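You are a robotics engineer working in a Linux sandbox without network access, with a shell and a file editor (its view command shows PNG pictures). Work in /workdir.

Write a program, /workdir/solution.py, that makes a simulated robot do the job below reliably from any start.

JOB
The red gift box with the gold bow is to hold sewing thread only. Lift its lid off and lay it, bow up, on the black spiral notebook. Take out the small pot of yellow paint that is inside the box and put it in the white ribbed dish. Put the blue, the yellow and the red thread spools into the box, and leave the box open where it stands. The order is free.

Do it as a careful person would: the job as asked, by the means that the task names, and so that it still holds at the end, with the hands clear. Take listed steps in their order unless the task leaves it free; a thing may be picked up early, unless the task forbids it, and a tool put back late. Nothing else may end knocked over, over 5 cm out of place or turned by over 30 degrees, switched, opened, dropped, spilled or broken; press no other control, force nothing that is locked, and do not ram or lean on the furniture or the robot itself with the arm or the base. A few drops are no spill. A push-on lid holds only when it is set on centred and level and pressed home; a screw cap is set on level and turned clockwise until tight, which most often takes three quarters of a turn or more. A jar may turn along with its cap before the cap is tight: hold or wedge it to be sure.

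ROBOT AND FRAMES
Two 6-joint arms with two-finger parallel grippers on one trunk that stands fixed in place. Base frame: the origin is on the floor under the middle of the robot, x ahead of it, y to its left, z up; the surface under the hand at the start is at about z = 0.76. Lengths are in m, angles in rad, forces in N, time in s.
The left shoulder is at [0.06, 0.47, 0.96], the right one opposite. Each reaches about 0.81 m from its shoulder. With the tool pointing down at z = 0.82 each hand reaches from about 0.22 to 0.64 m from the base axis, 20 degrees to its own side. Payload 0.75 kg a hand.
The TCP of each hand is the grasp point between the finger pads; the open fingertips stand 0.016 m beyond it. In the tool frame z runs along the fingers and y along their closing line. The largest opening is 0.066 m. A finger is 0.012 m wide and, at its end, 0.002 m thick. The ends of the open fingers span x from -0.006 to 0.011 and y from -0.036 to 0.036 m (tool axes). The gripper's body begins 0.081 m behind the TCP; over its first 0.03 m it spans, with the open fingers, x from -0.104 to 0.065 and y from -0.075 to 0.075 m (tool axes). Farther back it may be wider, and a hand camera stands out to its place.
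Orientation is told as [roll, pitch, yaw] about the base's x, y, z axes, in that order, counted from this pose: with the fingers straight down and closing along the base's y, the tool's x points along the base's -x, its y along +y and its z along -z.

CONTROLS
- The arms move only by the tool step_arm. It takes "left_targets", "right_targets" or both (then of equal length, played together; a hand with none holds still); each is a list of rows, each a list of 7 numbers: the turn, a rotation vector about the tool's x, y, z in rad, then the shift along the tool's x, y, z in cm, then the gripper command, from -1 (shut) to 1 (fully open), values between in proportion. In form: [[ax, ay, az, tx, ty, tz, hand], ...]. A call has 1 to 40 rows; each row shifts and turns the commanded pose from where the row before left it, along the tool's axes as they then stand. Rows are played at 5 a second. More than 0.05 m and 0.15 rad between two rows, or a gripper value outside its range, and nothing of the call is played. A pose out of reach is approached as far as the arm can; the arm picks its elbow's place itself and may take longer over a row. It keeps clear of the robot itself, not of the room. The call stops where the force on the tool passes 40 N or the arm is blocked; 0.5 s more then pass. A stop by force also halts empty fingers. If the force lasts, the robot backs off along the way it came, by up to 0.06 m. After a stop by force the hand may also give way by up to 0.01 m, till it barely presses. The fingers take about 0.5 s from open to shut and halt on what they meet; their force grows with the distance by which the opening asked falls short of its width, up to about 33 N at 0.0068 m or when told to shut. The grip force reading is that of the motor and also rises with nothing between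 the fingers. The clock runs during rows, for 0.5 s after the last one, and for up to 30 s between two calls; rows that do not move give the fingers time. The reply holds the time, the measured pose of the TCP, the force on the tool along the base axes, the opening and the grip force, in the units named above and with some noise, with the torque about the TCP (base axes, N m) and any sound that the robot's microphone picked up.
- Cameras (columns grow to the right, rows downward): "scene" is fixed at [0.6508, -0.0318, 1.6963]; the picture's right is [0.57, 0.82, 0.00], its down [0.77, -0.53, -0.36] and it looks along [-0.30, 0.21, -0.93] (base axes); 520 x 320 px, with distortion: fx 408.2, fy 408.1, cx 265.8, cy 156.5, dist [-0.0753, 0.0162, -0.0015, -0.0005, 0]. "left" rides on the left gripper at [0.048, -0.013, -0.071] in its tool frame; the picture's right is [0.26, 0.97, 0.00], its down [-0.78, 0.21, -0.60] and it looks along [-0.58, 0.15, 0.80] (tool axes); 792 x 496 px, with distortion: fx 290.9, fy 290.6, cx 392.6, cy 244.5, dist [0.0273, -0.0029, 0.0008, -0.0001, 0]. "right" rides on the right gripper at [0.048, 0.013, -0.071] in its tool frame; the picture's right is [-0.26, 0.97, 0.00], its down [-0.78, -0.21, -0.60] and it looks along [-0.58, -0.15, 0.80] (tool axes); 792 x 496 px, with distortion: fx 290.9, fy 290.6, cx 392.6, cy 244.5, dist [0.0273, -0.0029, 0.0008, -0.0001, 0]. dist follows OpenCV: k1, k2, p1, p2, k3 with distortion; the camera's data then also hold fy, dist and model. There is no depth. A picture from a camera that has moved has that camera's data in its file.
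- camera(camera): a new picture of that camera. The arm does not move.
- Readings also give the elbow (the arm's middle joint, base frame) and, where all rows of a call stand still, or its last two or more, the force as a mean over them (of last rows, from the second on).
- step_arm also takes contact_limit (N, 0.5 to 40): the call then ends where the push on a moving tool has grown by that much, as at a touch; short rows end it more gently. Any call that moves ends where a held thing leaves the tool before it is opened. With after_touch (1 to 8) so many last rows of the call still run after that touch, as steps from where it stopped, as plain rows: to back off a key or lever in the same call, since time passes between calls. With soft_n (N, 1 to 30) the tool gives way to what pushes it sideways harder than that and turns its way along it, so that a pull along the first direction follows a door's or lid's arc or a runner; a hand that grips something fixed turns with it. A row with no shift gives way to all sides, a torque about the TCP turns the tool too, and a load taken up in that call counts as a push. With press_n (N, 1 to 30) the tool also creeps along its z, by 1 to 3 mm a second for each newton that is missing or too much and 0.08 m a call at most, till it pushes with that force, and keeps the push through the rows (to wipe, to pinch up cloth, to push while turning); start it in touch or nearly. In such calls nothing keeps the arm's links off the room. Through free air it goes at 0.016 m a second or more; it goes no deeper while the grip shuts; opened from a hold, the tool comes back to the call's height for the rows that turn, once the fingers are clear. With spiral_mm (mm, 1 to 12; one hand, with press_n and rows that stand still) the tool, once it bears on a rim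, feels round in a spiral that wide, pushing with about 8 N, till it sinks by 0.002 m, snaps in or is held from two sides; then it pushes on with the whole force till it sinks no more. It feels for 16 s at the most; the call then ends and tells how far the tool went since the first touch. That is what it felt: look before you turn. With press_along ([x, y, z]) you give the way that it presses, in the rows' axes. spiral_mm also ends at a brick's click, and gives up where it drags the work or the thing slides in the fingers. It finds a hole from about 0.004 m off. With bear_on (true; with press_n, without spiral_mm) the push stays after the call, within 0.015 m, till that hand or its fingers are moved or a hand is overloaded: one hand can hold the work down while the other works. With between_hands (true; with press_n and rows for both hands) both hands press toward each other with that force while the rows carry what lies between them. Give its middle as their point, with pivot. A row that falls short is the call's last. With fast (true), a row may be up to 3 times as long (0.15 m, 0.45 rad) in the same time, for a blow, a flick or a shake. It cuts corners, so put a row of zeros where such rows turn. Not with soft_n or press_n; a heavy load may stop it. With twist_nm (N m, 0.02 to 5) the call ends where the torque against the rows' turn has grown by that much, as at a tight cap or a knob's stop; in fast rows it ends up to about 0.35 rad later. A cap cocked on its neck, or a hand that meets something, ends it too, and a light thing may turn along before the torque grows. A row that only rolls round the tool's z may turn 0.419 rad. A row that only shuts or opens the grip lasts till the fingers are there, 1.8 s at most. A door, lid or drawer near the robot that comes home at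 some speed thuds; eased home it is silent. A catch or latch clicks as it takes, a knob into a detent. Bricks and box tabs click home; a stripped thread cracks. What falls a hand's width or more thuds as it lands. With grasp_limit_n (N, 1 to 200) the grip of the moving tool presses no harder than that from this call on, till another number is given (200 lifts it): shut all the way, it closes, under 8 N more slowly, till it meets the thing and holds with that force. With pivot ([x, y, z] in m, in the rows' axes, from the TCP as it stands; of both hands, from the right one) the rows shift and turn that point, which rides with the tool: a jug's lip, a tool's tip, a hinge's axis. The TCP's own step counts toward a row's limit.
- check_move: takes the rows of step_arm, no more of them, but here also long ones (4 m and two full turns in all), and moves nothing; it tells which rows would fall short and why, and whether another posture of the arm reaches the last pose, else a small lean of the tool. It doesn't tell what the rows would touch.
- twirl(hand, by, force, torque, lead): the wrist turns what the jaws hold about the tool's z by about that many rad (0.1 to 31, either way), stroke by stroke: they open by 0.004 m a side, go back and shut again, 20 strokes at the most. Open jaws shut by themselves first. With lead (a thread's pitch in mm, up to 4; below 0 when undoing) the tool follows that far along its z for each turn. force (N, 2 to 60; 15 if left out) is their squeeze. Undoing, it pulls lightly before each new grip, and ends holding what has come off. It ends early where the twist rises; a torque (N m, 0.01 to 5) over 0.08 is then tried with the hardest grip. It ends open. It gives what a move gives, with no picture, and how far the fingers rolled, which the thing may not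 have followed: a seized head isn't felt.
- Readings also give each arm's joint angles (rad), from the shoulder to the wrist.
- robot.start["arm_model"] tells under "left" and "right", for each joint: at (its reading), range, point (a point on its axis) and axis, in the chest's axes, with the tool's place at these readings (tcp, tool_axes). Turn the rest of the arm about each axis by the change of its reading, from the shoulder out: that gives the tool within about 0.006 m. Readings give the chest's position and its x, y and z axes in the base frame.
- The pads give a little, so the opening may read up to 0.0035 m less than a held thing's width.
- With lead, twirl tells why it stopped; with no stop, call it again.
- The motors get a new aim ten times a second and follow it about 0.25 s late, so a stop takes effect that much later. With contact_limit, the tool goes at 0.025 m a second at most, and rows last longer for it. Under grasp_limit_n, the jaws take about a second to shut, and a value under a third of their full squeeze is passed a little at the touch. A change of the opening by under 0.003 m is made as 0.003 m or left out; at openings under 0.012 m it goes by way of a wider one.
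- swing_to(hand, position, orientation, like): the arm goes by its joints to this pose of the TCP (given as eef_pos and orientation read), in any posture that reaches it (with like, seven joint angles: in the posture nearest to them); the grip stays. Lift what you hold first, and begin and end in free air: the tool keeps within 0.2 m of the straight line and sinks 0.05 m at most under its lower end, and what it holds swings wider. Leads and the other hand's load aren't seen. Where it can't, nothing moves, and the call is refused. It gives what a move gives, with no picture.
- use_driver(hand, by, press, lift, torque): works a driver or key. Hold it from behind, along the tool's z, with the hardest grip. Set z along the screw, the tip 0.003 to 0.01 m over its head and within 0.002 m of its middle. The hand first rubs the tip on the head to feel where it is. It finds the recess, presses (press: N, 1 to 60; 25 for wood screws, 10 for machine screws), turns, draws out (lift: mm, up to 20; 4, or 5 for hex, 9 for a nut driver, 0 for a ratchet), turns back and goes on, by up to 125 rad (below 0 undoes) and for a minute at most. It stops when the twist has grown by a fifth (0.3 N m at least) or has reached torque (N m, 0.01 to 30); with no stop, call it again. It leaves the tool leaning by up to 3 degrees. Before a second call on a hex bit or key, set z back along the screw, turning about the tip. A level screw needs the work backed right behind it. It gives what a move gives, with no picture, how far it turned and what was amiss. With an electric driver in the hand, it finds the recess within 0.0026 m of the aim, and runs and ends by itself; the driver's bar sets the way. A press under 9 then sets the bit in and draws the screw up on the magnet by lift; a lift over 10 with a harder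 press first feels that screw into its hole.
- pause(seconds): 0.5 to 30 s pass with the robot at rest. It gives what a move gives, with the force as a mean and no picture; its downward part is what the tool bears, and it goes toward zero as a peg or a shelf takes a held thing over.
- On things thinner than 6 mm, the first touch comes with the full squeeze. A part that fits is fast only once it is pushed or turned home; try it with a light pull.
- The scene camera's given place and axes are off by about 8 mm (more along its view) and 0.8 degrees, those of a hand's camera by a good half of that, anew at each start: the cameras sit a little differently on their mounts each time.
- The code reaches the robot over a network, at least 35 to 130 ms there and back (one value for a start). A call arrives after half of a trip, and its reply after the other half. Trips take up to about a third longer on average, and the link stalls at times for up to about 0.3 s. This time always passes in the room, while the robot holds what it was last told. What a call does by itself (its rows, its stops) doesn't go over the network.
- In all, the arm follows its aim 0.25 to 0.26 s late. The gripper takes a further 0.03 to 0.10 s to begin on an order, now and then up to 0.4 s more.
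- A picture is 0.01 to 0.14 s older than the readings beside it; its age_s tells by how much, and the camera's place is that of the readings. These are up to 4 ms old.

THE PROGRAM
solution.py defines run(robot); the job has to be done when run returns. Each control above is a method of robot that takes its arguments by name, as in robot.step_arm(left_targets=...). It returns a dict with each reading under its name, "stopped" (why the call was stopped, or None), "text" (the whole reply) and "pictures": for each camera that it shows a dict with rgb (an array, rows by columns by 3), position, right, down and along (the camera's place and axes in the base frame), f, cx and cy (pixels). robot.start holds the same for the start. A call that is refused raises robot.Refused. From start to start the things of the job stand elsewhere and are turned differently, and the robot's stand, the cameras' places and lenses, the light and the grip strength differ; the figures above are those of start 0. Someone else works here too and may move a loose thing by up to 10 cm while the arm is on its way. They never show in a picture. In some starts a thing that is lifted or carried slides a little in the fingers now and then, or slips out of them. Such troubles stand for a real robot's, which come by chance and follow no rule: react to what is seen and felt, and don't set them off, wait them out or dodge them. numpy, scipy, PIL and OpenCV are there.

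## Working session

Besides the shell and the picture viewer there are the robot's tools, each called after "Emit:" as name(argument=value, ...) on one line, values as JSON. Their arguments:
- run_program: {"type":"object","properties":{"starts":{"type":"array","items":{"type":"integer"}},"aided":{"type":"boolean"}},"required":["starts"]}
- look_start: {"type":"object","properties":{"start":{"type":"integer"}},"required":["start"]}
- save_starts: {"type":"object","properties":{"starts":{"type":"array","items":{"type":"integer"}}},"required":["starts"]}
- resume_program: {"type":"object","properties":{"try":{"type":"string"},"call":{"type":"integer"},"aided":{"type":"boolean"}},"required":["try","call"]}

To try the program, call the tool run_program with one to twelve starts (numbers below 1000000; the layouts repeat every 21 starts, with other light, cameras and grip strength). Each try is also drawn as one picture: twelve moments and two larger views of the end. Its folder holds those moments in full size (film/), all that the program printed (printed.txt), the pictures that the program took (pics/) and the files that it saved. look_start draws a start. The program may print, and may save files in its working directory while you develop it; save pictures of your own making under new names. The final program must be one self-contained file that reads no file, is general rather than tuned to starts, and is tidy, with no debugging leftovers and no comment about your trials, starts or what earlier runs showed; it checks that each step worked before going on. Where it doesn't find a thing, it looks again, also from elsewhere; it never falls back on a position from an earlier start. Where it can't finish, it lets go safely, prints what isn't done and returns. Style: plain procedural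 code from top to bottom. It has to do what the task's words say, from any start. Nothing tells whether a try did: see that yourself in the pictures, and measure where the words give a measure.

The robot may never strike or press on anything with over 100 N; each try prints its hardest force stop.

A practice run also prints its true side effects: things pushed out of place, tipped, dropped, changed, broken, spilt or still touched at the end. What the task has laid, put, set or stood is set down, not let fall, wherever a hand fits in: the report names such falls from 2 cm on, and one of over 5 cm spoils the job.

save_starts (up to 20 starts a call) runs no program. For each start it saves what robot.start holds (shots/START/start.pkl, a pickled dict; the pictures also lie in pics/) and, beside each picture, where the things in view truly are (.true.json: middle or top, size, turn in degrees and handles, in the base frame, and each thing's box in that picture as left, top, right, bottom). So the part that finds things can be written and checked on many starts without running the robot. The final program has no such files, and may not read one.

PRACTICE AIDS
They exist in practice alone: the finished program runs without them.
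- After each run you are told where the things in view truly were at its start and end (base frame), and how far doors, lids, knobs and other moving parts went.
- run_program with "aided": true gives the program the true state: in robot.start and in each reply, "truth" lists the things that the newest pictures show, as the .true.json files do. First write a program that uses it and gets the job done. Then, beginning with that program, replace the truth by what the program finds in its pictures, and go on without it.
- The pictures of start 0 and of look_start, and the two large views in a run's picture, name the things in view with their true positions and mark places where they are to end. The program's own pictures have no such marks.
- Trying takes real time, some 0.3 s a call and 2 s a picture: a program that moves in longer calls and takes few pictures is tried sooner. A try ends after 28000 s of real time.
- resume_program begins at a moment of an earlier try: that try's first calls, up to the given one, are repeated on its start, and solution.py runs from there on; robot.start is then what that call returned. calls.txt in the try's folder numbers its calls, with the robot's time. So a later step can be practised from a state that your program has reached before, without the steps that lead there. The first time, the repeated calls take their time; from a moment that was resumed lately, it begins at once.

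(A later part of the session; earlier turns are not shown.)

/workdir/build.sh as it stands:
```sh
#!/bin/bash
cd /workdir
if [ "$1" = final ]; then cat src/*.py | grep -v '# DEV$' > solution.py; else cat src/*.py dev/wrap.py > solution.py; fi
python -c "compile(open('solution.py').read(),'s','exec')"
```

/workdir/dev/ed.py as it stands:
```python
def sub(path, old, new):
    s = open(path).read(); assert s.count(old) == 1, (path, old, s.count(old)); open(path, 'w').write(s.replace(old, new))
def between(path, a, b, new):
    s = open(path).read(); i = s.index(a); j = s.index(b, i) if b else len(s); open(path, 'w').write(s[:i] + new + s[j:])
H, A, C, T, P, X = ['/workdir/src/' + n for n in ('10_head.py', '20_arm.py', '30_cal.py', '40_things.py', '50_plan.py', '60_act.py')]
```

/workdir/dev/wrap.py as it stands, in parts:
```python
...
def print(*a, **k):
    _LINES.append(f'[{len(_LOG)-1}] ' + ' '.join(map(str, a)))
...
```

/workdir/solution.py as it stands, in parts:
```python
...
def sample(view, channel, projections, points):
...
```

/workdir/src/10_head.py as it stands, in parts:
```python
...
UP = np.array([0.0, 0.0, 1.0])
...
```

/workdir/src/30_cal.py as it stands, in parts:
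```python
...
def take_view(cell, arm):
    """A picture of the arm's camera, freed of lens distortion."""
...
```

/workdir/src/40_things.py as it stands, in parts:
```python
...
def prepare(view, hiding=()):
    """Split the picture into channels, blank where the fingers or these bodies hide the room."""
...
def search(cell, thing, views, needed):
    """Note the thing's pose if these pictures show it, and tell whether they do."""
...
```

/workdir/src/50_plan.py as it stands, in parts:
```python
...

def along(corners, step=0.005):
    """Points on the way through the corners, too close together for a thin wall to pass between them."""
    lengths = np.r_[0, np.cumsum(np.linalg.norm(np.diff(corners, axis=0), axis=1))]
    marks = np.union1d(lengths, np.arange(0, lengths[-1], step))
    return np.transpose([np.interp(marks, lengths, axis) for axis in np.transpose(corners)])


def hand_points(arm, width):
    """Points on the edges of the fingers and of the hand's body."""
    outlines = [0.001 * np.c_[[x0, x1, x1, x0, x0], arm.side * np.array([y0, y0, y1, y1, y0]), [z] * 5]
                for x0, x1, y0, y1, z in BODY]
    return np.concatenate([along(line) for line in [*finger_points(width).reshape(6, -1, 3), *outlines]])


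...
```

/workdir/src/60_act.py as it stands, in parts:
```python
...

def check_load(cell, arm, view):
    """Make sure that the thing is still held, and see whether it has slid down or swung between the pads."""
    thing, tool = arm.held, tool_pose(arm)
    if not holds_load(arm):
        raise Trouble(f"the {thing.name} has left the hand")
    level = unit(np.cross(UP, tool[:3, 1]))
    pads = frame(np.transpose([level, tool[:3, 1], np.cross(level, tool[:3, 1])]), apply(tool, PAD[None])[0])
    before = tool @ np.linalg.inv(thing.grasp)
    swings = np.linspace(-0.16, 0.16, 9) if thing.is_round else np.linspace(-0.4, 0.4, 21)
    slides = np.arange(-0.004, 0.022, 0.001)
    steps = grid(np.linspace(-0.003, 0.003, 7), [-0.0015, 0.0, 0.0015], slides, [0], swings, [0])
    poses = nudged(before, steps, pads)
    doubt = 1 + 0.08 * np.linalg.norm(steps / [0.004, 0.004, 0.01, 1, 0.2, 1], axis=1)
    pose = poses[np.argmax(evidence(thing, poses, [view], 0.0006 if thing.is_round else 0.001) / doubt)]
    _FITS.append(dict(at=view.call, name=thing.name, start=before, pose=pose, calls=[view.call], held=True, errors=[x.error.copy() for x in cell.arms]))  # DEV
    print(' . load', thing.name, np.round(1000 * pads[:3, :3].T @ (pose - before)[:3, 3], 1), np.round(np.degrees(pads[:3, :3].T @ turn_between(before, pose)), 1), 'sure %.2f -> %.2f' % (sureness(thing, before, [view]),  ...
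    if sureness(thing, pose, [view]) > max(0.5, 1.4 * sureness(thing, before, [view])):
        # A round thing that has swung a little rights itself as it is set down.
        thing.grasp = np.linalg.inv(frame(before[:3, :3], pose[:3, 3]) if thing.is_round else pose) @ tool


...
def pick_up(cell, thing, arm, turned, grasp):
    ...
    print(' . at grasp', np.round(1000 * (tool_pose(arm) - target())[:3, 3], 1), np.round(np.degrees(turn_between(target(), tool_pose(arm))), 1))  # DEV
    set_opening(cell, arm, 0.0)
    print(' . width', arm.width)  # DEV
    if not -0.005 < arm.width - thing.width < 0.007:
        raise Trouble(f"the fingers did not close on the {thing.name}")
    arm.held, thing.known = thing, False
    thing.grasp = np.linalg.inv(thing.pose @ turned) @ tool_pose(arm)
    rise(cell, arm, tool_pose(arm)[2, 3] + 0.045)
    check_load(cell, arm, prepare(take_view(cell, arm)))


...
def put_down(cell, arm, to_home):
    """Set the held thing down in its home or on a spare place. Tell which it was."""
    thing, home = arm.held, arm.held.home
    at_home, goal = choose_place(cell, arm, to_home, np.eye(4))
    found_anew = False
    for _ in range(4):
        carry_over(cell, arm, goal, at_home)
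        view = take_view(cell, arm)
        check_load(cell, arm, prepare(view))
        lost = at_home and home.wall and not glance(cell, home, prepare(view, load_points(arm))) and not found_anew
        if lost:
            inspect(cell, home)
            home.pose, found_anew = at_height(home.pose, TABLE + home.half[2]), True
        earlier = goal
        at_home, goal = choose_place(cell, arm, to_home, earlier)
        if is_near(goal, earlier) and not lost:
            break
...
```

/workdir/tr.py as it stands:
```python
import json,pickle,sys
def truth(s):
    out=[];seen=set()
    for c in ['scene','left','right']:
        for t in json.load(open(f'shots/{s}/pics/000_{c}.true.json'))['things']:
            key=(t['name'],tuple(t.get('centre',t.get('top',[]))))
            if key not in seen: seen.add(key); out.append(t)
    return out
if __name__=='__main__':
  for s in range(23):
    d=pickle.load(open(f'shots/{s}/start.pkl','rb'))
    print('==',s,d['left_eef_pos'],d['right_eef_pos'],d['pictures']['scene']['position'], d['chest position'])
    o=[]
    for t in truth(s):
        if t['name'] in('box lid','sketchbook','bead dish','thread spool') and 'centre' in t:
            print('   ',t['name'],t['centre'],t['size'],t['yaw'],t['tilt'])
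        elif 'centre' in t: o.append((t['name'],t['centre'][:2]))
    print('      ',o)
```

View /workdir/runs/026_start235/film.png

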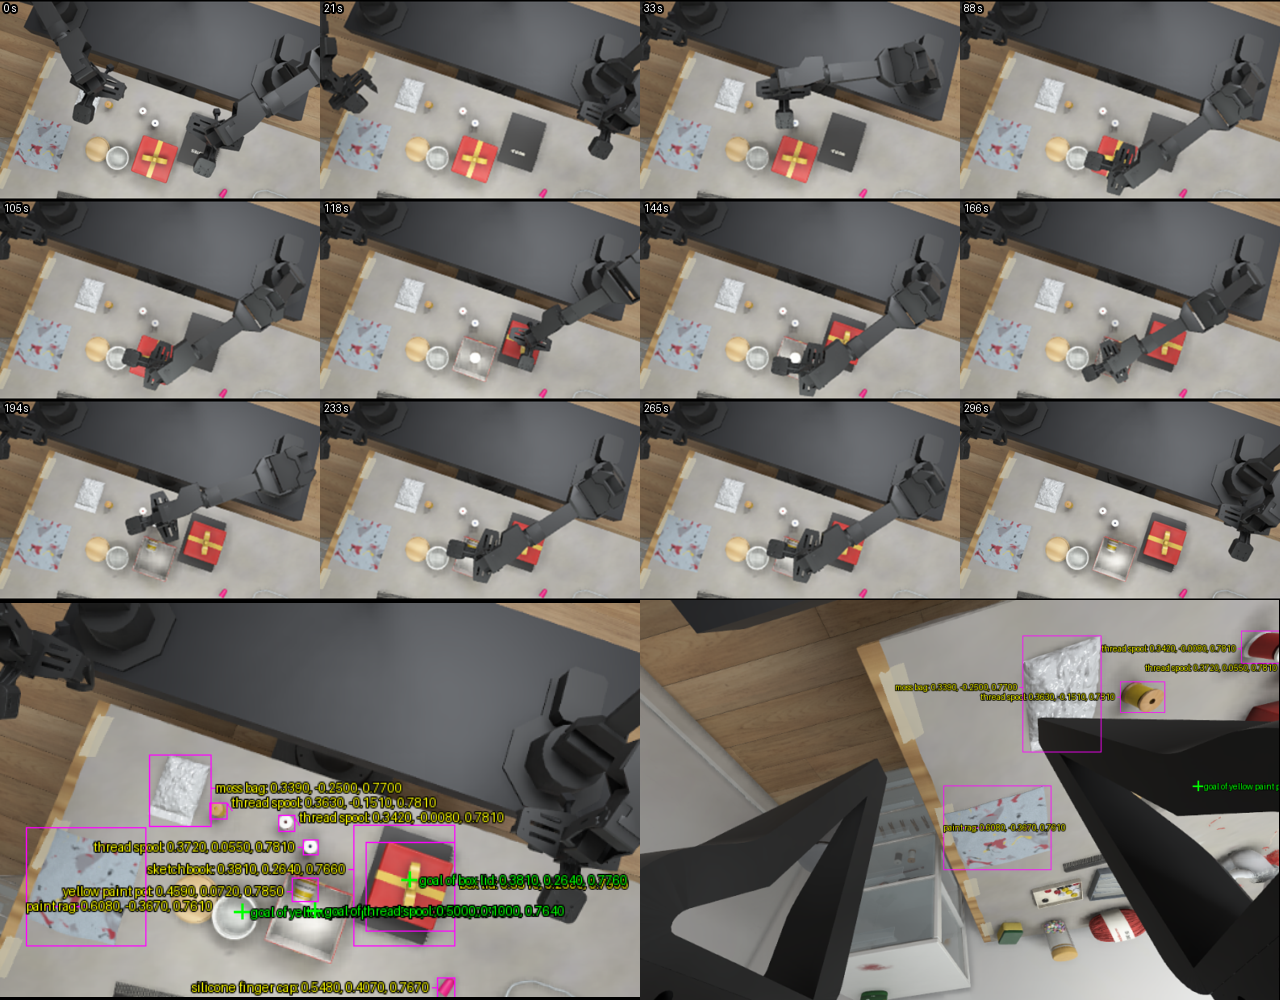

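```bash
cd /workdir && ls runs/026_start235 runs/014_start44; cat dev/wrap.py | head -50; grep -l "MADE-UP" runs/014_*/* 2>/dev/null | head; for d in runs/0{15,16,17,18,19,21,22,23,24,25}_*; do for f in $d/log.txt; do [ -f $f ] && grep -h ' load ' $f | python -c "
import sys,re
for l in sys.stdin:
    m=re.search(r'load (.*?) \[(.*?)\] \[(.*?)\] sure (\S+) -> (\S+)',l)
    if not m: continue
    v=[float(x) for x in m[2].split()]; r=[float(x) for x in m[3].split()]
    if (abs(v[2])>4.5 or abs(r[1])>8) and float(m[5])>max(.5,1.4*float(m[4])): print('$d',l.strip())
"; done; done
```

```text
runs/014_start44:
calls.txt
film
film.png
fits.pkl
log.pkl
notes.txt
pics
printed.txt
solution.py

runs/026_start235:
calls.txt
film
film.png
fits.pkl
log.pkl
notes.txt
pics
printed.txt
solution.py


# ================= development wrapper =================
import pickle as _pickle, time as _time, traceback as _tb
_LOG = []
def _keep(name, args, r):
    d = {k: v for k, v in r.items() if k != 'pictures'}
    d['pictures'] = {c: {k: v for k, v in p.items() if k != 'rgb'} for c, p in (r.get('pictures') or {}).items()}
    _LOG.append((name, args, d))
class _Robot:
    def __init__(s, r):
        s.r = r; s.start = r.start; s.Refused = r.Refused; _keep('start', {}, r.start)
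    def __getattr__(s, name):
        def f(**kw):
            r = getattr(s.r, name)(**kw); _keep(name, kw, r); return r
        return f
_run = run
_print = print
_LINES = []
def print(*a, **k):
    _LINES.append(f'[{len(_LOG)-1}] ' + ' '.join(map(str, a)))
_FITS = []; _CELL = []
_take_view = take_view
def take_view(cell, arm):
    v = _take_view(cell, arm); v.call = len(_LOG) - 1; _CELL[:] = [cell]; return v
def _hook(f, kind):
    def g(cell, thing, pose, views, *a):
        r = f(cell, thing, pose, views, *a)
        _FITS.append(dict(at=len(_LOG) - 1, name=thing.name, start=pose, pose=r, calls=[v.call for v in views], held=any(x.held is thing for x in cell.arms),
                          errors=[x.error.copy() for x in cell.arms], grasp=thing.grasp))
        return r
    return g
refine = _hook(refine, 'refine')
def run(robot):
    try:
        _run(_Robot(robot))
    except BaseException:
        _LINES.append(_tb.format_exc()); _print(_tb.format_exc()[-600:]); raise
    finally:
        _pickle.dump(_LOG, open('log.pkl', 'wb')); _pickle.dump(_FITS, open('fits.pkl', 'wb'))
        open('notes.txt', 'w').write('\n'.join(_LINES) + '\n')
        _print('\n'.join(l for l in _LINES if ' . ' not in l)[-500:])
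runs/014_start42/notes.txt
runs/014_start42/printed.txt
runs/014_start42/solution.py
runs/014_start44/notes.txt
runs/014_start44/solution.py
runs/014_start46/notes.txt
runs/014_start46/printed.txt
runs/014_start46/solution.py
runs/014_start48/notes.txt
runs/014_start48/solution.py
```

```bash
cd /workdir && python - <<'E'
import glob,re,os
n=0
for d in sorted(glob.glob('runs/*')):
    f=d+'/notes.txt'
    if not os.path.exists(f): continue
    t=open(f).read()
    if 'MADE-UP' in t: continue
    if ' load ' not in t: continue
    n+=1
    for l in t.split('\n'):
        m=re.search(r'load (.*?) \[(.*?)\] \[(.*?)\] sure (\S+) -> (\S+)',l)
        if m:
            v=[float(x) for x in m[2].split()]; r=[float(x) for x in m[3].split()]
            if (abs(v[2])>3.5 or abs(r[1])>8) and float(m[5])>max(.5,1.4*float(m[4])): print(d,l.strip())
        if 'left the' in l: print(d,l)
print(n)
E
cut -c1-170 runs/026_start235/notes.txt | sed -n 14,45p
```

```text
runs/010_start0 [324]  . load blue spool [-5.7  0.7  5.3] [ 0.9  1.1 -0. ] sure 0.12 -> 0.56 w 0.0203
runs/011_start0 [137]  . load pot [ 0.4  1.2 -1.4] [ 0.1 -8.7  0. ] sure 0.23 -> 0.63 w 0.0388
runs/011_start0 [400]  . load red spool [-1.9  0.8  3.6] [-0.   1.1 -0.2] sure 0.34 -> 0.58 w 0.0214
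runs/011_start17 [181]  . load blue spool [-1.9  0.4  5.4] [ 0.3  0.2 -0.1] sure 0.26 -> 0.54 w 0.0221
runs/011_start17 [271]  . load red spool [-1.6  0.6  5. ] [-0.1  1.  -0.2] sure 0.39 -> 0.65 w 0.0216
runs/011_start17 [285]  . load red spool [ 3.2  0.2 -7.5] [ 0.4 -5.4  0.4] sure 0.28 -> 0.67 w 0.0214
runs/011_start17 [289]  . load red spool [-0.2  0.4  4.2] [0.2 2.7 0. ] sure 0.37 -> 0.77 w 0.0214
runs/011_start17 [331]  . load red spool [-1.  -0.1  4.7] [-0.4  1.7 -0.2] sure 0.30 -> 0.69 w 0.0214
runs/011_start3 [137]  . load pot [4.  0.9 4.2] [-0.2 -0.1  0.2] sure 0.09 -> 0.72 w 0.0403
runs/011_start3 [222]  . load blue spool [ 0.6 -1.5 -4. ] [-0.8 -5.   0.5] sure 0.26 -> 0.54 w 0.0214
runs/011_start5 [51]  . load lid [ 0.8 -0.1  4.2] [-0.7  1.4  0.3] sure 0.36 -> 0.54 w 0.0148
runs/011_start5 [137]  . load pot [ 1.   0.5 -2.4] [  0.4 -10.4  -0.8] sure 0.40 -> 0.72 w 0.0384
runs/011_start5 [177]  . load pot [ 1.7 -0.3 -3. ] [ 0.4 -9.1 -0.7] sure 0.48 -> 0.74 w 0.038
runs/011_start9 [228]  . load blue spool [ 1.4 -0.5 -4.9] [ 0.2 -5.6  0. ] sure 0.28 -> 0.58 w 0.0219
runs/011_start9 [232]  . load blue spool [ 1.3 -0.5 -6.9] [-0.3 -6.  -0.1] sure 0.28 -> 0.60 w 0.0219
runs/011_start9 [234]  . load blue spool [-0.9  0.5  6.5] [ 0.4  6.2 -0. ] sure 0.41 -> 0.59 w 0.0219
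runs/011_start9 [278]  . load blue spool [-2.   0.   5.9] [-0.2  1.9 -0.1] sure 0.25 -> 0.51 w 0.0213
runs/011_start9 [284]  . load blue spool [ 2.2 -0.9 -7.8] [ 0.4 -3.1 -0.2] sure 0.20 -> 0.58 w 0.0209
runs/011_start9 [413]  . load red spool [ 1.   0.4 -6.9] [ 0.5 -4.5 -0.3] sure 0.47 -> 0.75 w 0.0214
runs/011_start9 [455]  . load red spool [-2.2  0.1  5.6] [-0.3  1.4 -0.1] sure 0.29 -> 0.61 w 0.0218
runs/011_start9 [461]  . load red spool [  2.7   0.3 -10.1] [ 0.5 -2.9 -0.2] sure 0.23 -> 0.66 w 0.0211
runs/012_start3 [280]  . load yellow spool [-1.3  0.6 -3.6] [0.  3.3 0.1] sure 0.17 -> 0.77 w 0.0216
runs/015_start3004 [150]  . load pot [-2.8 -1.5 -3.4] [ -0. -16.  -0.] sure 0.31 -> 0.52 w 0.0402
runs/015_start6007 [370]  . load red spool [-1.4 -1.5 -4.3] [-0.  -4.6 -0. ] sure 0.38 -> 0.70 w 0.0209
runs/015_start9010 [377]  . load yellow spool [ 2.  -1.5 -4. ] [0. 0. 0.] sure 0.51 -> 0.83 w 0.0207
runs/018_start72 [149]  . load pot [-2.   1.5  5. ] [ 0. -0.  0.] sure 0.41 -> 0.74 w 0.0402
runs/018_start73 [99]  . load pot [-3.5  0.   7.6] [  0.  -18.3  -0. ] sure 0.20 -> 0.74 w 0.0384
runs/022_start122 [95]  . load pot [ 0.   1.5 11.9] [ 0.  -2.3 -0. ] sure 0.19 -> 0.75 w 0.0385
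runs/025_start222 [103]  . load pot [-1.  0. 11.] [ 0.  0. -0.] sure 0.15 -> 0.57 w 0.0381
77
[53]  . load lid [-1.  0.  1.] [-0.  -2.3 -0. ] sure 0.44 -> 0.44 w 0.0147
[53]  . goal lid [ 0.  0. 21.] room 14.5 reach 0.352 heading 1
[60]  . at place [ 0.5 -0.2  2.7] [-0.2 -0.2  0.1] True
[71]  . search notebook 1 3 [0.383  0.2655 0.7642] tilt 0 sure 0.78
[71]  . search lid 1 3 [0.3825 0.2706 0.7869] tilt 0 sure 0.91
[77]  . search box 1 3 [0.5025 0.103  0.8085] tilt 0 sure 0.90
[77]  . search pot 0 3 [0.503  0.1035 0.7883] tilt 0 sure 0.69
[77]  . plan pot left spare 0.004 tilt 3 hold 0.0050
[80]  . glance pot [ 0.4 -0.6 -0. ] sure 0.69
[88]  . glance pot [-0.2 -0.1 -0.2] sure 0.69
[92]  . at grasp [-2.4  0.3 -2.3] [ 0.1  0.2 -0.1]
[93]  . width 0.0378
[98]  . load pot [-0.2 -1.5  2.8] [ 0.  -4.6  0. ] sure 0.31 -> 0.73 w 0.0371
[103] MADE-UP DROP pot [0.371 0.068 0.919]
[103]  . stopped the held thing left the tool reach 0.515
[103] Trouble: the left arm stopped: the held thing left the tool.
[112]  . search pot 0 3 [0.4631 0.0794 0.7905] tilt 90 sure 0.34
[118]  . search pot 0 3 [0.4633 0.0798 0.7901] tilt 90 sure 0.37
[124]  . search pot 0 3 [0.4651 0.0758 0.7837] tilt 90 sure 0.67
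[124] Trouble: no hand gets at the pot.
[130]  . search pot 0 3 [0.465  0.0754 0.7847] tilt 90 sure 0.65
[130] Trouble: no hand gets at the pot.
[136]  . search pot 0 3 [0.4651 0.0749 0.7843] tilt 90 sure 0.63
[136] Trouble: no hand gets at the pot.
[142]  . search pot 0 3 [0.4649 0.0751 0.7847] tilt 90 sure 0.64
[142] Trouble: no hand gets at the pot.
[148]  . search pot 0 3 [0.465  0.0752 0.7846] tilt 90 sure 0.65
[148] Trouble: no hand gets at the pot.
[149] Not done: the pot is not set in its place, the dish.
[149] Not done: the blue spool is not set in its place, the box.
[149] Not done: the yellow spool is not set in its place, the box.
[149] Not done: the red spool is not set in its place, the box.
```

```bash
cd /workdir && rm -rf keep/src_027 && cp -r src keep/src_027 && ./build.sh final && cp solution.py keep/solution_027_final.py && wc solution.py && grep -n "DEV\|_FITS\|truth\|open(\|pickle\|print(" solution.py; grep -n "^\s*#" solution.py | grep -v -- "-----"; python - <<'E'
import ast,builtins,symtable
s=open('/workdir/solution.py').read()
top=symtable.symtable(s,'s','exec')
g={x.get_name() for x in top.get_symbols() if x.is_assigned() or x.is_imported() or x.is_namespace()}|set(dir(builtins))
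def walk(t):
    for x in t.get_symbols():
        if x.is_global() and x.is_referenced() and x.get_name() not in g: print('undefined',t.get_name(),x.get_name())
        if t.get_type()=='function' and x.is_local() and not x.is_referenced() and x.get_name()!='_' and not any(x.get_name() in [y.get_name() for y in c.get_symbols()] for c in t.get_children()): print('unused',t.get_name(),x.get_name())
    for c in t.get_children(): walk(c)
walk(top)
E
python -c "
used=set()
import random
random.seed(5)
out=[]
for m in random.sample(range(21),21):
    while True:
        n=random.randrange(20000,999000)
        if n%21==m: out.append(n); break
print(out,[n%21 for n in out])"
```

```text
 1266  7097 57897 solution.py
69:        print(f"Trouble: {trouble}.")
1249:            print(f"Trouble: {trouble}.")
1266:        print(f"Not done: the {thing.name} is not set in its place, the {thing.home.name}.")
35:# How sure a match has to be: to end a search, in an overview, in close pictures, at a glance at a round thing.
39:# How far off an arm may be: its six joints, its base's tilt and place, its camera's axes and place.
43:# Sections of a finger in mm: the tool's z, its least and greatest x, and its thickness along y.
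48:# Undersides of the left hand's body and cameras in mm: from and to in the tool's x and y, and its z.
52:# Places, headings and tilts (degrees) of the left hand's overview; the right hand's are mirrored.
286:        # In a nearly stretched arm the joints' friction alone can read as the force that stops a call.
1059:        # A round thing that has swung a little rights itself as it is set down.
unused genexpr .0
unused pixels_off scaled
unused genexpr .0
unused rectangle half_x
unused rectangle half_y
unused rectangle along
unused genexpr .0
unused genexpr .0
unused hull_points around
unused finger_points width
unused finger_points z
unused finger_points back
unused finger_points front
unused finger_points outside
unused genexpr .0
unused evidence views
unused genexpr .0
unused genexpr .0
unused sureness thing
unused sureness pose
unused shows_colour thing
unused genexpr .0
unused genexpr .0
unused along marks
unused hand_points arm
unused others thing
unused genexpr .0
unused spare_places spots
unused spare_places patch
unused spare_places bare
unused genexpr .0
unused check_load cell
[938677, 398735, 79769, 403972, 902097, 29519, 557793, 739287, 611446, 415313, 677420, 853777, 716273, 895804, 698886, 461232, 674386, 681510, 526107, 594955, 663368] [19, 8, 11, 16, 0, 14, 12, 3, 10, 17, 2, 1, 5, 7, 6, 9, 13, 18, 15, 4, 20]
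```

```bash
cd /workdir && python - <<'E'
import sys; sys.path.insert(0,'dev')
from ed import *
sub(X,'def check_load(cell, arm, view):','def check_load(arm, view):')
sub(X,'check_load(cell, arm, prepare(take_view(cell, arm)))','check_load(arm, prepare(take_view(cell, arm)))')
sub(X,'check_load(cell, arm, prepare(view))','check_load(arm, prepare(view))')
sub(X,'held=True, errors=[x.error.copy() for x in cell.arms]))  # DEV','held=True, errors=[x.error.copy() for x in _CELL[0].arms]))  # DEV')
sub(P,'def along(corners, step=0.005):','def points_along(corners, step=0.005):')
sub(P,'np.concatenate([along(line) for line in','np.concatenate([points_along(line) for line in')
E
grep -n "check_load\|along(" dev/fake.py src/*.py | cut -c1-150
```

```text
src/50_plan.py:5:def points_along(corners, step=0.005):
src/50_plan.py:16:    return np.concatenate([points_along(line) for line in [*finger_points(width).reshape(6, -1, 3), *outlines]])
src/60_act.py:126:def check_load(arm, view):
src/60_act.py:184:    check_load(arm, prepare(take_view(cell, arm)))
src/60_act.py:227:        check_load(arm, prepare(view))
```

```bash
cd /workdir && grep -n "check_load\|_FITS\|_CELL\|solution.py\|src/" dev/fake.py | cut -c1-160; ./build.sh final; (OMP_NUM_THREADS=1 timeout 200 python dev/fake.py "range(2)" 1.5 5 0.03 | tail -8 | cut -c1-200); ./build.sh final; rm -rf keep/src_027; cp -r src keep/src_027; cp solution.py keep/solution_027_final.py; grep -c DEV solution.py; md5sum solution.py
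```

```text
8:lib.FRICTION=np.zeros(6); lib._FITS=[]
    check_load(arm, prepare(take_view(cell, arm)))
    ~~~~~~~~~~^^^^^^^^^^^^^^^^^^^^^^^^^^^^^^^^^^^^
  File "/workdir/src/60_act.py", line 140, in check_load
    _FITS.append(dict(at=view.call, name=thing.name, start=before, pose=pose, calls=[view.call], held=True, errors=[x.error.copy() for x in _CELL[0].arms]))  # DEV
                                                                                                                                            ^^^^^
NameError: name '_CELL' is not defined

1 1s 33 FAILED ['lid', 'pot', 'blue spool', 'yellow spool', 'red spool'] >lid left home
0
cfad051f8e33b2041e63134acaba984f  solution.py
```

```bash
cd /workdir && sed -i 's/lib._FITS=\[\]/lib._FITS=[]; lib._CELL=[lib.SimpleNamespace(arms=[])]/' dev/fake.py && (OMP_NUM_THREADS=1 timeout 200 python dev/fake.py "range(2)" 1.5 5 0.03 | tail -4 | cut -c1-160); ./build.sh final; md5sum solution.py
```

```text
0 40s 359 OK SHIFT yellow [ 0.01 -0.02] | DROP blue [0.42 0.08 0.78]  | !the left arm stopped: the held thing left the tool. | !the red is not where it was. | D
1 21s 345 OK DROP red [ 0.32 -0.04  0.78]  | !the left arm stopped: the held thing left the tool.
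cfad051f8e33b2041e63134acaba984f  solution.py
```

Emit:
run_program(starts=[938677,398735,79769,403972,902097,29519,557793,739287,611446,415313], aided=false)

```text
start 938677: the program ran to its end; ended at 485 s after 317 calls; force stops 0; side effects: none; picture: runs/027_start938677/film.png
truly, at the start (base frame, m): box lid middle [0.5, 0.1, 0.857], turned -90.0 degrees; sketchbook middle [0.473, 0.282, 0.766], turned -88.0 degrees; bead dish top [0.42, -0.053, 0.768], turned -86.0 degrees; thread spool middle [0.393, 0.089, 0.781], turned -80.0 degrees; thread spool middle [0.342, -0.168, 0.781], turned 86.0 degrees; thread spool middle [0.292, 0.045, 0.781], turned -60.0 degrees; bead dish middle [0.42, -0.053, 0.783], turned -86.0 degrees; moss bag middle [0.339, -0.25, 0.77]; spare gift box middle [0.5, 0.1, 0.808], turned -90.0 degrees; display base middle [0.55, -0.135, 0.766], turned -90.0 degrees; silicone finger cap middle [0.548, 0.408, 0.767], turned 161.0 degrees; silicone finger cap middle [0.6, 0.423, 0.767], turned -137.0 degrees
truly, at the end (base frame, m): box lid middle [0.473, 0.281, 0.799], turned 2.0 degrees; sketchbook middle [0.473, 0.282, 0.766], turned -88.0 degrees; yellow paint pot middle [0.42, -0.054, 0.789], turned -56.0 degrees; bead dish top [0.42, -0.053, 0.768], turned -86.0 degrees; thread spool middle [0.518, 0.097, 0.785], turned -79.0 degrees; spare box top [0.5, 0.1, 0.764], turned -90.0 degrees; thread spool middle [0.477, 0.099, 0.785], turned 161.0 degrees; thread spool middle [0.507, 0.131, 0.785], turned -88.0 degrees; moss bag middle [0.339, -0.25, 0.77]; silicone finger cap middle [0.548, 0.408, 0.767], turned 161.0 degrees; silicone finger cap middle [0.6, 0.423, 0.767], turned -137.0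 degrees; yellow paint pot lid middle [0.42, -0.054, 0.809], turned -56.0 degrees; paint rag middle [0.608, -0.367, 0.761], its own corners [[0.498, -0.274, 0.761], [0.513, -0.471, 0.761], [0.711, -0.457, 0.761], [0.696, -0.26, 0.761]], 100% lying open
truly, parts that move: doll head turns from 0 (shut) to 90 (open) degrees: 0 at the start, 0 to 0 on the way, 0 at the end; glue gun trigger turns from 0 (shut) to 17 (open) degrees: -0 at the start, -0 to -0 on the way, -0 at the end; loaded glue stick slides from 0 (shut) to 110 (open) mm: 0 at the start, 0 to 0 on the way, 0 at the end; doll left arm turns from 0 (shut) to 60 (open) degrees: -0 at the start, -0 to -0 on the way, -0 at the end; doll right arm turns from 0 (shut) to 60 (open) degrees: -0 at the start, -0 to -0 on the way, -0 at the end

start 398735: the program ran to its end; ended at 552 s after 363 calls; force stops 0; side effects: none; picture: runs/027_start398735/film.png
truly, at the start (base frame, m): box lid middle [0.5, 0.1, 0.857], turned -90.0 degrees; sketchbook middle [0.508, 0.271, 0.766], turned 89.0 degrees; bead dish top [0.528, -0.025, 0.768], turned 90.0 degrees; thread spool middle [0.383, -0.052, 0.781], turned -65.0 degrees; thread spool middle [0.483, -0.214, 0.781], turned 178.0 degrees; thread spool middle [0.403, 0.039, 0.781], turned -103.0 degrees; moss bag middle [0.339, -0.25, 0.77]; spare gift box middle [0.5, 0.1, 0.808], turned -90.0 degrees; bead dish middle [0.528, -0.025, 0.783], turned 90.0 degrees; display base middle [0.55, -0.135, 0.766], turned -90.0 degrees; silicone finger cap middle [0.548, 0.407, 0.767], turned 161.0 degrees; silicone finger cap middle [0.6, 0.423, 0.767], turned -137.0 degrees
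truly, at the end (base frame, m): box lid middle [0.507, 0.271, 0.799], turned -1.0 degrees; sketchbook middle [0.508, 0.271, 0.766], turned 89.0 degrees; yellow paint pot middle [0.527, -0.024, 0.789], turned -120.0 degrees; bead dish top [0.528, -0.025, 0.768], turned 90.0 degrees; thread spool middle [0.538, 0.102, 0.785], turned -15.0 degrees; spare box top [0.499, 0.1, 0.764], turned -90.0 degrees; thread spool middle [0.498, 0.103, 0.785], turned -91.0 degrees; thread spool middle [0.502, 0.07, 0.785], turned 157.0 degrees; moss bag middle [0.339, -0.25, 0.77]; silicone finger cap middle [0.548, 0.407, 0.767], turned 161.0 degrees; silicone finger cap middle [0.6, 0.423, 0.767], turned -137.0 degrees
truly, parts that move: doll head turns from 0 (shut) to 90 (open) degrees: 0 at the start, 0 to 0 on the way, 0 at the end; glue gun trigger turns from 0 (shut) to 17 (open) degrees: -0 at the start, -0 to -0 on the way, -0 at the end; glue gun switch slides from 0 (shut) to 8 (open) mm: 8 at the start, 8 to 8 on the way, 8 at the end; glue gun stand turns from 70 (shut) to 0 (open) degrees: 0 at the start, 0 to 0 on the way, 0 at the end; doll right arm turns from 0 (shut) to 60 (open) degrees: -0 at the start, -0 to -0 on the way, -0 at the end

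start 79769: the program ran to its end; ended at 519 s after 325 calls; force stops 0; side effects: none; picture: runs/027_start79769/film.png
truly, at the start (base frame, m): box lid middle [0.5, 0.1, 0.857], turned -90.0 degrees; sketchbook middle [0.393, 0.323, 0.766], turned -102.0 degrees; bead dish top [0.55, -0.04, 0.768], turned -90.0 degrees; thread spool middle [0.333, 0.007, 0.781], turned 55.0 degrees; thread spool middle [0.374, -0.092, 0.781], turned -115.0 degrees; thread spool middle [0.25, -0.035, 0.781], turned 32.0 degrees; spare gift box middle [0.5, 0.1, 0.808], turned -90.0 degrees; moss bag middle [0.339, -0.25, 0.77]; bead dish middle [0.55, -0.04, 0.783], turned -90.0 degrees; display base middle [0.55, -0.135, 0.766], turned -90.0 degrees
truly, at the end (base frame, m): box lid middle [0.395, 0.329, 0.799], turned -12.0 degrees; sketchbook middle [0.393, 0.323, 0.766], turned -102.0 degrees; yellow paint pot middle [0.55, -0.041, 0.789], turned -163.0 degrees; bead dish top [0.55, -0.04, 0.768], turned -90.0 degrees; thread spool middle [0.492, 0.098, 0.785], turned 114.0 degrees; spare box top [0.501, 0.1, 0.764], turned -91.0 degrees; thread spool middle [0.543, 0.087, 0.785], turned -57.0 degrees; thread spool middle [0.505, 0.129, 0.785], turned 10.0 degrees; moss bag middle [0.339, -0.25, 0.77]; silicone finger cap middle [0.548, 0.407, 0.767], turned 161.0 degrees; silicone finger cap middle [0.6, 0.423, 0.767], turned -137.0 degrees; paint rag middle [0.608, -0.367, 0.761], its own corners [[0.498, -0.274, 0.761], [0.513, -0.471, 0.761], [0.711, -0.457, 0.761], [0.696, -0.26, 0.761]], 100% lying open
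truly, parts that move: doll head turns from 0 (shut) to 90 (open) degrees: 0 at the start, 0 to 0 on the way, 0 at the end; doll right arm turns from 0 (shut) to 60 (open) degrees: -0 at the start, -0 to -0 on the way, -0 at the end; glue gun trigger turns from 0 (shut) to 17 (open) degrees: -0 at the start, -0 to -0 on the way, -0 at the end; glue gun switch slides from 0 (shut) to 8 (open) mm: 8 at the start, 8 to 8 on the way, 8 at the end; loaded glue stick slides from 0 (shut) to 110 (open) mm: 0 at the start, 0 to 0 on the way, 0 at the end

start 403972: the program ran to its end; ended at 505 s after 325 calls; force stops 0; side effects: none; picture: runs/027_start403972/film.png
truly, at the start (base frame, m): box lid middle [0.5, 0.1, 0.857], turned -90.0 degrees; sketchbook middle [0.437, 0.276, 0.766], turned -98.0 degrees; bead dish top [0.55, -0.04, 0.768], turned -90.0 degrees; thread spool middle [0.325, -0.062, 0.781], turned 20.0 degrees; thread spool middle [0.414, -0.036, 0.781], turned 23.0 degrees; thread spool middle [0.308, -0.012, 0.781], turned 94.0 degrees; moss bag middle [0.339, -0.25, 0.77]; spare gift box middle [0.5, 0.1, 0.808], turned -90.0 degrees; bead dish middle [0.55, -0.04, 0.783], turned -90.0 degrees; display base middle [0.55, -0.135, 0.766], turned -90.0 degrees; silicone finger cap middle [0.548, 0.408, 0.767], turned 161.0 degrees; silicone finger cap middle [0.6, 0.423, 0.767], turned -137.0 degrees
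truly, at the end (base frame, m): box lid middle [0.437, 0.276, 0.799], turned -9.0 degrees; sketchbook middle [0.437, 0.276, 0.766], turned -98.0 degrees; yellow paint pot middle [0.548, -0.043, 0.789], turned -137.0 degrees; bead dish top [0.55, -0.04, 0.768], turned -90.0 degrees; thread spool middle [0.529, 0.11, 0.785], turned 84.0 degrees; spare box top [0.504, 0.099, 0.764], turned -90.0 degrees; thread spool middle [0.503, 0.064, 0.785], turned 12.0 degrees; thread spool middle [0.472, 0.09, 0.785], turned 159.0 degrees; moss bag middle [0.339, -0.25, 0.77]; silicone finger cap middle [0.548, 0.408, 0.767], turned 161.0 degrees; silicone finger cap middle [0.6, 0.423, 0.767], turned -137.0 degrees; paint rag middle [0.608, -0.367, 0.761], its own corners [[0.498, -0.274, 0.761], [0.513, -0.471, 0.761], [0.711, -0.457, 0.761], [0.696, -0.26, 0.761]], 100% lying open
truly, parts that move: doll head turns from 0 (shut) to 90 (open) degrees: 0 at the start, 0 to 0 on the way, 0 at the end; glue gun trigger turns from 0 (shut) to 17 (open) degrees: -0 at the start, -0 to -0 on the way, -0 at the end; glue gun switch slides from 0 (shut) to 8 (open) mm: 8 at the start, 8 to 8 on the way, 8 at the end; glue gun stand turns from 70 (shut) to 0 (open) degrees: 0 at the start, 0 to 0 on the way, 0 at the end

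start 902097: the program ran to its end; ended at 560 s after 365 calls; force stops 0; side effects: none; picture: runs/027_start902097/film.png
truly, at the start (base frame, m): box lid middle [0.5, 0.1, 0.857], turned -90.0 degrees; sketchbook middle [0.5, 0.29, 0.766], turned -90.0 degrees; bead dish top [0.55, -0.04, 0.768], turned -90.0 degrees; thread spool middle [0.403, -0.119, 0.781], turned 126.0 degrees; thread spool middle [0.412, -0.024, 0.781], turned 156.0 degrees; thread spool middle [0.381, 0.127, 0.781], turned -36.0 degrees; spare gift box middle [0.5, 0.1, 0.808], turned -90.0 degrees; moss bag middle [0.339, -0.25, 0.77]; bead dish middle [0.55, -0.04, 0.783], turned -90.0 degrees; display base middle [0.55, -0.135, 0.766], turned -90.0 degrees; silicone finger cap middle [0.548, 0.407, 0.767], turned 161.0 degrees
truly, at the end (base frame, m): box lid middle [0.504, 0.288, 0.799], turned 0.0 degrees; sketchbook middle [0.5, 0.29, 0.766], turned -90.0 degrees; yellow paint pot middle [0.551, -0.038, 0.789], turned -127.0 degrees; bead dish top [0.55, -0.04, 0.768], turned -90.0 degrees; thread spool middle [0.5, 0.115, 0.785], turned 110.0 degrees; spare box top [0.5, 0.1, 0.764], turned -90.0 degrees; thread spool middle [0.539, 0.101, 0.785], turned -114.0 degrees; thread spool middle [0.468, 0.102, 0.785], turned -26.0 degrees; moss bag middle [0.339, -0.25, 0.77]; silicone finger cap middle [0.548, 0.407, 0.767], turned 161.0 degrees; silicone finger cap middle [0.6, 0.423, 0.767], turned -137.0 degrees; paint rag middle [0.608, -0.367, 0.761], its own corners [[0.498, -0.274, 0.761], [0.513, -0.471, 0.761], [0.711, -0.457, 0.761], [0.696, -0.26, 0.761]], 100% lying open
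truly, parts that move: doll head turns from 0 (shut) to 90 (open) degrees: 0 at the start, 0 to 0 on the way, 0 at the end; doll right arm turns from 0 (shut) to 60 (open) degrees: -0 at the start, -0 to -0 on the way, -0 at the end; glue gun trigger turns from 0 (shut) to 17 (open) degrees: -0 at the start, -0 to -0 on the way, -0 at the end; glue gun switch slides from 0 (shut) to 8 (open) mm: 8 at the start, 8 to 8 on the way, 8 at the end; glue gun stand turns from 70 (shut) to 0 (open) degrees: 0 at the start, 0 to 0 on the way, 0 at the end

start 29519: the program ran to its end; ended at 626 s after 408 calls; force stops 0; side effects: none; picture: runs/027_start29519/film.png
truly, at the start (base frame, m): box lid middle [0.5, 0.1, 0.857], turned -90.0 degrees; sketchbook middle [0.5, 0.29, 0.766], turned -90.0 degrees; bead dish top [0.55, -0.04, 0.768], turned -90.0 degrees; thread spool middle [0.358, -0.129, 0.781], turned 71.0 degrees; thread spool middle [0.436, -0.166, 0.781], turned -121.0 degrees; thread spool middle [0.289, 0.0, 0.781], turned -96.0 degrees; moss bag middle [0.339, -0.25, 0.77]; display base middle [0.55, -0.135, 0.766], turned -90.0 degrees; bead dish middle [0.55, -0.04, 0.783], turned -90.0 degrees; spare gift box middle [0.5, 0.1, 0.808], turned -90.0 degrees
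truly, at the end (base frame, m): box lid middle [0.5, 0.29, 0.799], turned 0.0 degrees; sketchbook middle [0.5, 0.29, 0.766], turned -90.0 degrees; yellow paint pot middle [0.549, -0.04, 0.789], turned -135.0 degrees; bead dish top [0.55, -0.04, 0.768], turned -90.0 degrees; thread spool middle [0.5, 0.11, 0.785], turned 21.0 degrees; spare box top [0.502, 0.1, 0.764], turned -90.0 degrees; thread spool middle [0.534, 0.102, 0.785], turned -62.0 degrees; thread spool middle [0.502, 0.066, 0.785], turned -121.0 degrees; moss bag middle [0.339, -0.25, 0.77]; silicone finger cap middle [0.548, 0.408, 0.767], turned 161.0 degrees; silicone finger cap middle [0.6, 0.423, 0.767], turned -137.0 degrees; paint rag middle [0.608, -0.367, 0.761], its own corners [[0.498, -0.274, 0.761], [0.513, -0.471, 0.761], [0.711, -0.457, 0.761], [0.696, -0.26, 0.761]], 100% lying open; spare gift box middle [0.502, 0.1, 0.808], turned -90.0 degrees
truly, parts that move: doll head turns from 0 (shut) to 90 (open) degrees: 0 at the start, 0 to 0 on the way, 0 at the end; doll right arm turns from 0 (shut) to 60 (open) degrees: -0 at the start, -0 to -0 on the way, -0 at the end; glue gun trigger turns from 0 (shut) to 17 (open) degrees: -0 at the start, -0 to -0 on the way, -0 at the end; glue gun switch slides from 0 (shut) to 8 (open) mm: 8 at the start, 8 to 8 on the way, 8 at the end; doll right leg turns from 0 (shut) to 80 (open) degrees: 0 at the start, 0 to 0 on the way, 0 at the end; glue gun stand turns from 70 (shut) to 0 (open) degrees: 0 at the start, 0 to 0 on the way, 0 at the end

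start 557793: the program ran to its end; ended at 547 s after 362 calls; force stops 0; side effects: none; picture: runs/027_start557793/film.png
truly, at the start (base frame, m): box lid middle [0.5, 0.1, 0.857], turned -90.0 degrees; sketchbook middle [0.547, 0.283, 0.766], turned -86.0 degrees; bead dish top [0.55, -0.04, 0.768], turned -90.0 degrees; thread spool middle [0.435, -0.017, 0.781], turned -34.0 degrees; thread spool middle [0.516, -0.24, 0.781], turned 17.0 degrees; thread spool middle [0.376, 0.057, 0.781], turned 67.0 degrees; moss bag middle [0.339, -0.25, 0.77]; display base middle [0.55, -0.135, 0.766], turned -90.0 degrees; bead dish middle [0.55, -0.04, 0.783], turned -90.0 degrees; spare gift box middle [0.5, 0.1, 0.808], turned -90.0 degrees
truly, at the end (base frame, m): box lid middle [0.548, 0.291, 0.799], turned 3.0 degrees; sketchbook middle [0.547, 0.283, 0.766], turned -86.0 degrees; yellow paint pot middle [0.551, -0.039, 0.789], turned -126.0 degrees; bead dish top [0.55, -0.04, 0.768], turned -90.0 degrees; thread spool middle [0.544, 0.106, 0.785], turned 43.0 degrees; spare box top [0.501, 0.1, 0.764], turned -92.0 degrees; thread spool middle [0.499, 0.101, 0.785], turned 106.0 degrees; thread spool middle [0.508, 0.062, 0.785], turned 7.0 degrees; moss bag middle [0.339, -0.25, 0.77]; silicone finger cap middle [0.548, 0.408, 0.767], turned 161.0 degrees; silicone finger cap middle [0.6, 0.423, 0.767], turned -137.0 degrees; paint rag middle [0.608, -0.367, 0.761], its own corners [[0.498, -0.274, 0.761], [0.513, -0.471, 0.761], [0.711, -0.457, 0.761], [0.696, -0.26, 0.761]], 100% lying open
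truly, parts that move: doll head turns from 0 (shut) to 90 (open) degrees: 0 at the start, 0 to 0 on the way, 0 at the end; glue gun trigger turns from 0 (shut) to 17 (open) degrees: -0 at the start, -0 to -0 on the way, -0 at the end; glue gun switch slides from 0 (shut) to 8 (open) mm: 8 at the start, 8 to 8 on the way, 8 at the end; glue gun stand turns from 70 (shut) to 0 (open) degrees: 0 at the start, 0 to 0 on the way, 0 at the end; doll right arm turns from 0 (shut) to 60 (open) degrees: -0 at the start, -0 to -0 on the way, -0 at the end

start 739287: the program ran to its end; ended at 708 s after 446 calls; force stops 0; side effects: none; picture: runs/027_start739287/film.png
truly, at the start (base frame, m): box lid middle [0.55, 0.1, 0.857], turned -90.0 degrees; sketchbook middle [0.451, 0.364, 0.766], turned -167.0 degrees; bead dish top [0.6, -0.04, 0.768], turned -90.0 degrees; thread spool middle [0.505, -0.007, 0.781], turned -119.0 degrees; thread spool middle [0.479, -0.118, 0.781], turned 120.0 degrees; thread spool middle [0.394, 0.062, 0.781], turned 89.0 degrees; moss bag middle [0.389, -0.25, 0.77]; spare gift box middle [0.55, 0.1, 0.808], turned -90.0 degrees; bead dish middle [0.6, -0.04, 0.783], turned -90.0 degrees; display base middle [0.6, -0.135, 0.766], turned -90.0 degrees
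truly, at the end (base frame, m): box lid middle [0.447, 0.369, 0.799], turned 10.0 degrees; sketchbook middle [0.451, 0.364, 0.766], turned -167.0 degrees; yellow paint pot middle [0.599, -0.041, 0.789], turned 178.0 degrees; bead dish top [0.6, -0.04, 0.768], turned -90.0 degrees; thread spool middle [0.535, 0.1, 0.785], turned -45.0 degrees; spare box top [0.551, 0.1, 0.764], turned -92.0 degrees; thread spool middle [0.568, 0.107, 0.785], turned -143.0 degrees; thread spool middle [0.542, 0.069, 0.785], turned 42.0 degrees; moss bag middle [0.389, -0.25, 0.77]; silicone finger cap middle [0.598, 0.407, 0.767], turned 161.0 degrees
truly, parts that move: doll head turns from 0 (shut) to 90 (open) degrees: 0 at the start, 0 to 0 on the way, 0 at the end; glue gun trigger turns from 0 (shut) to 17 (open) degrees: -0 at the start, -0 to -0 on the way, -0 at the end; glue gun switch slides from 0 (shut) to 8 (open) mm: 8 at the start, 8 to 8 on the way, 8 at the end; glue gun stand turns from 70 (shut) to 0 (open) degrees: 0 at the start, 0 to 0 on the way, 0 at the end; loaded glue stick slides from 0 (shut) to 110 (open) mm: 0 at the start, 0 to 0 on the way, 0 at the end

start 611446: the program ran to its end; ended at 575 s after 365 calls; force stops 0; side effects: none; picture: runs/027_start611446/film.png
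truly, at the start (base frame, m): box lid middle [0.5, 0.1, 0.857], turned -90.0 degrees; sketchbook middle [0.5, 0.29, 0.766], turned -90.0 degrees; bead dish top [0.55, -0.04, 0.768], turned -90.0 degrees; thread spool middle [0.342, -0.03, 0.781], turned 169.0 degrees; thread spool middle [0.428, -0.156, 0.781], turned -81.0 degrees; thread spool middle [0.359, 0.042, 0.781], turned 172.0 degrees; moss bag middle [0.339, -0.25, 0.77]; spare gift box middle [0.5, 0.1, 0.808], turned -90.0 degrees; bead dish middle [0.55, -0.04, 0.783], turned -90.0 degrees; display base middle [0.55, -0.135, 0.766], turned -90.0 degrees
truly, at the end (base frame, m): box lid middle [0.5, 0.298, 0.799], turned -2.0 degrees; sketchbook middle [0.5, 0.29, 0.766], turned -90.0 degrees; yellow paint pot middle [0.549, -0.04, 0.789], turned -131.0 degrees; bead dish top [0.55, -0.04, 0.768], turned -90.0 degrees; thread spool middle [0.515, 0.101, 0.785], turned -133.0 degrees; spare box top [0.499, 0.101, 0.764], turned -91.0 degrees; thread spool middle [0.476, 0.1, 0.785], turned 3.0 degrees; thread spool middle [0.5, 0.131, 0.785], turned 106.0 degrees; moss bag middle [0.339, -0.25, 0.77]; silicone finger cap middle [0.548, 0.408, 0.767], turned 161.0 degrees; silicone finger cap middle [0.6, 0.423, 0.767], turned -137.0 degrees; paint rag middle [0.608, -0.367, 0.761], its own corners [[0.498, -0.274, 0.761], [0.513, -0.471, 0.761], [0.711, -0.457, 0.761], [0.696, -0.26, 0.761]], 100% lying open
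truly, parts that move: doll head turns from 0 (shut) to 90 (open) degrees: 0 at the start, 0 to 0 on the way, 0 at the end; glue gun trigger turns from 0 (shut) to 17 (open) degrees: -0 at the start, -0 to -0 on the way, -0 at the end; glue gun switch slides from 0 (shut) to 8 (open) mm: 8 at the start, 8 to 8 on the way, 8 at the end; glue gun stand turns from 70 (shut) to 0 (open) degrees: 0 at the start, 0 to 0 on the way, 0 at the end; doll right arm turns from 0 (shut) to 60 (open) degrees: -0 at the start, -0 to -0 on the way, -0 at the end

start 415313: the program ran to its end; ended at 515 s after 319 calls; force stops 0; side effects: none; picture: runs/027_start415313/film.png
truly, at the start (base frame, m): box lid middle [0.5, 0.1, 0.857], turned -90.0 degrees; sketchbook middle [0.44, 0.277, 0.766], turned -79.0 degrees; bead dish top [0.631, 0.066, 0.768], turned 103.0 degrees; thread spool middle [0.326, 0.018, 0.781], turned -120.0 degrees; thread spool middle [0.44, -0.039, 0.781], turned 48.0 degrees; thread spool middle [0.329, 0.078, 0.781], turned 86.0 degrees; moss bag middle [0.339, -0.25, 0.77]; spare gift box middle [0.5, 0.1, 0.808], turned -90.0 degrees; display base middle [0.55, -0.135, 0.766], turned -90.0 degrees
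truly, at the end (base frame, m): box lid middle [0.438, 0.282, 0.799], turned 10.0 degrees; sketchbook middle [0.44, 0.277, 0.766], turned -79.0 degrees; yellow paint pot middle [0.63, 0.065, 0.789], turned -81.0 degrees; bead dish top [0.631, 0.066, 0.768], turned 103.0 degrees; thread spool middle [0.499, 0.108, 0.785], turned -151.0 degrees; spare box top [0.498, 0.1, 0.764], turned -92.0 degrees; thread spool middle [0.538, 0.096, 0.785], turned 115.0 degrees; thread spool middle [0.464, 0.094, 0.785], turned 139.0 degrees; moss bag middle [0.339, -0.25, 0.77]; silicone finger cap middle [0.548, 0.407, 0.767], turned 161.0 degrees; silicone finger cap middle [0.6, 0.423, 0.767], turned -137.0 degrees
truly, parts that move: doll head turns from 0 (shut) to 90 (open) degrees: 0 at the start, 0 to 0 on the way, 0 at the end; doll right arm turns from 0 (shut) to 60 (open) degrees: -0 at the start, -0 to -0 on the way, -0 at the end; glue gun trigger turns from 0 (shut) to 17 (open) degrees: -0 at the start, -0 to -0 on the way, -0 at the end; glue gun switch slides from 0 (shut) to 8 (open) mm: 8 at the start, 8 to 8 on the way, 8 at the end
```

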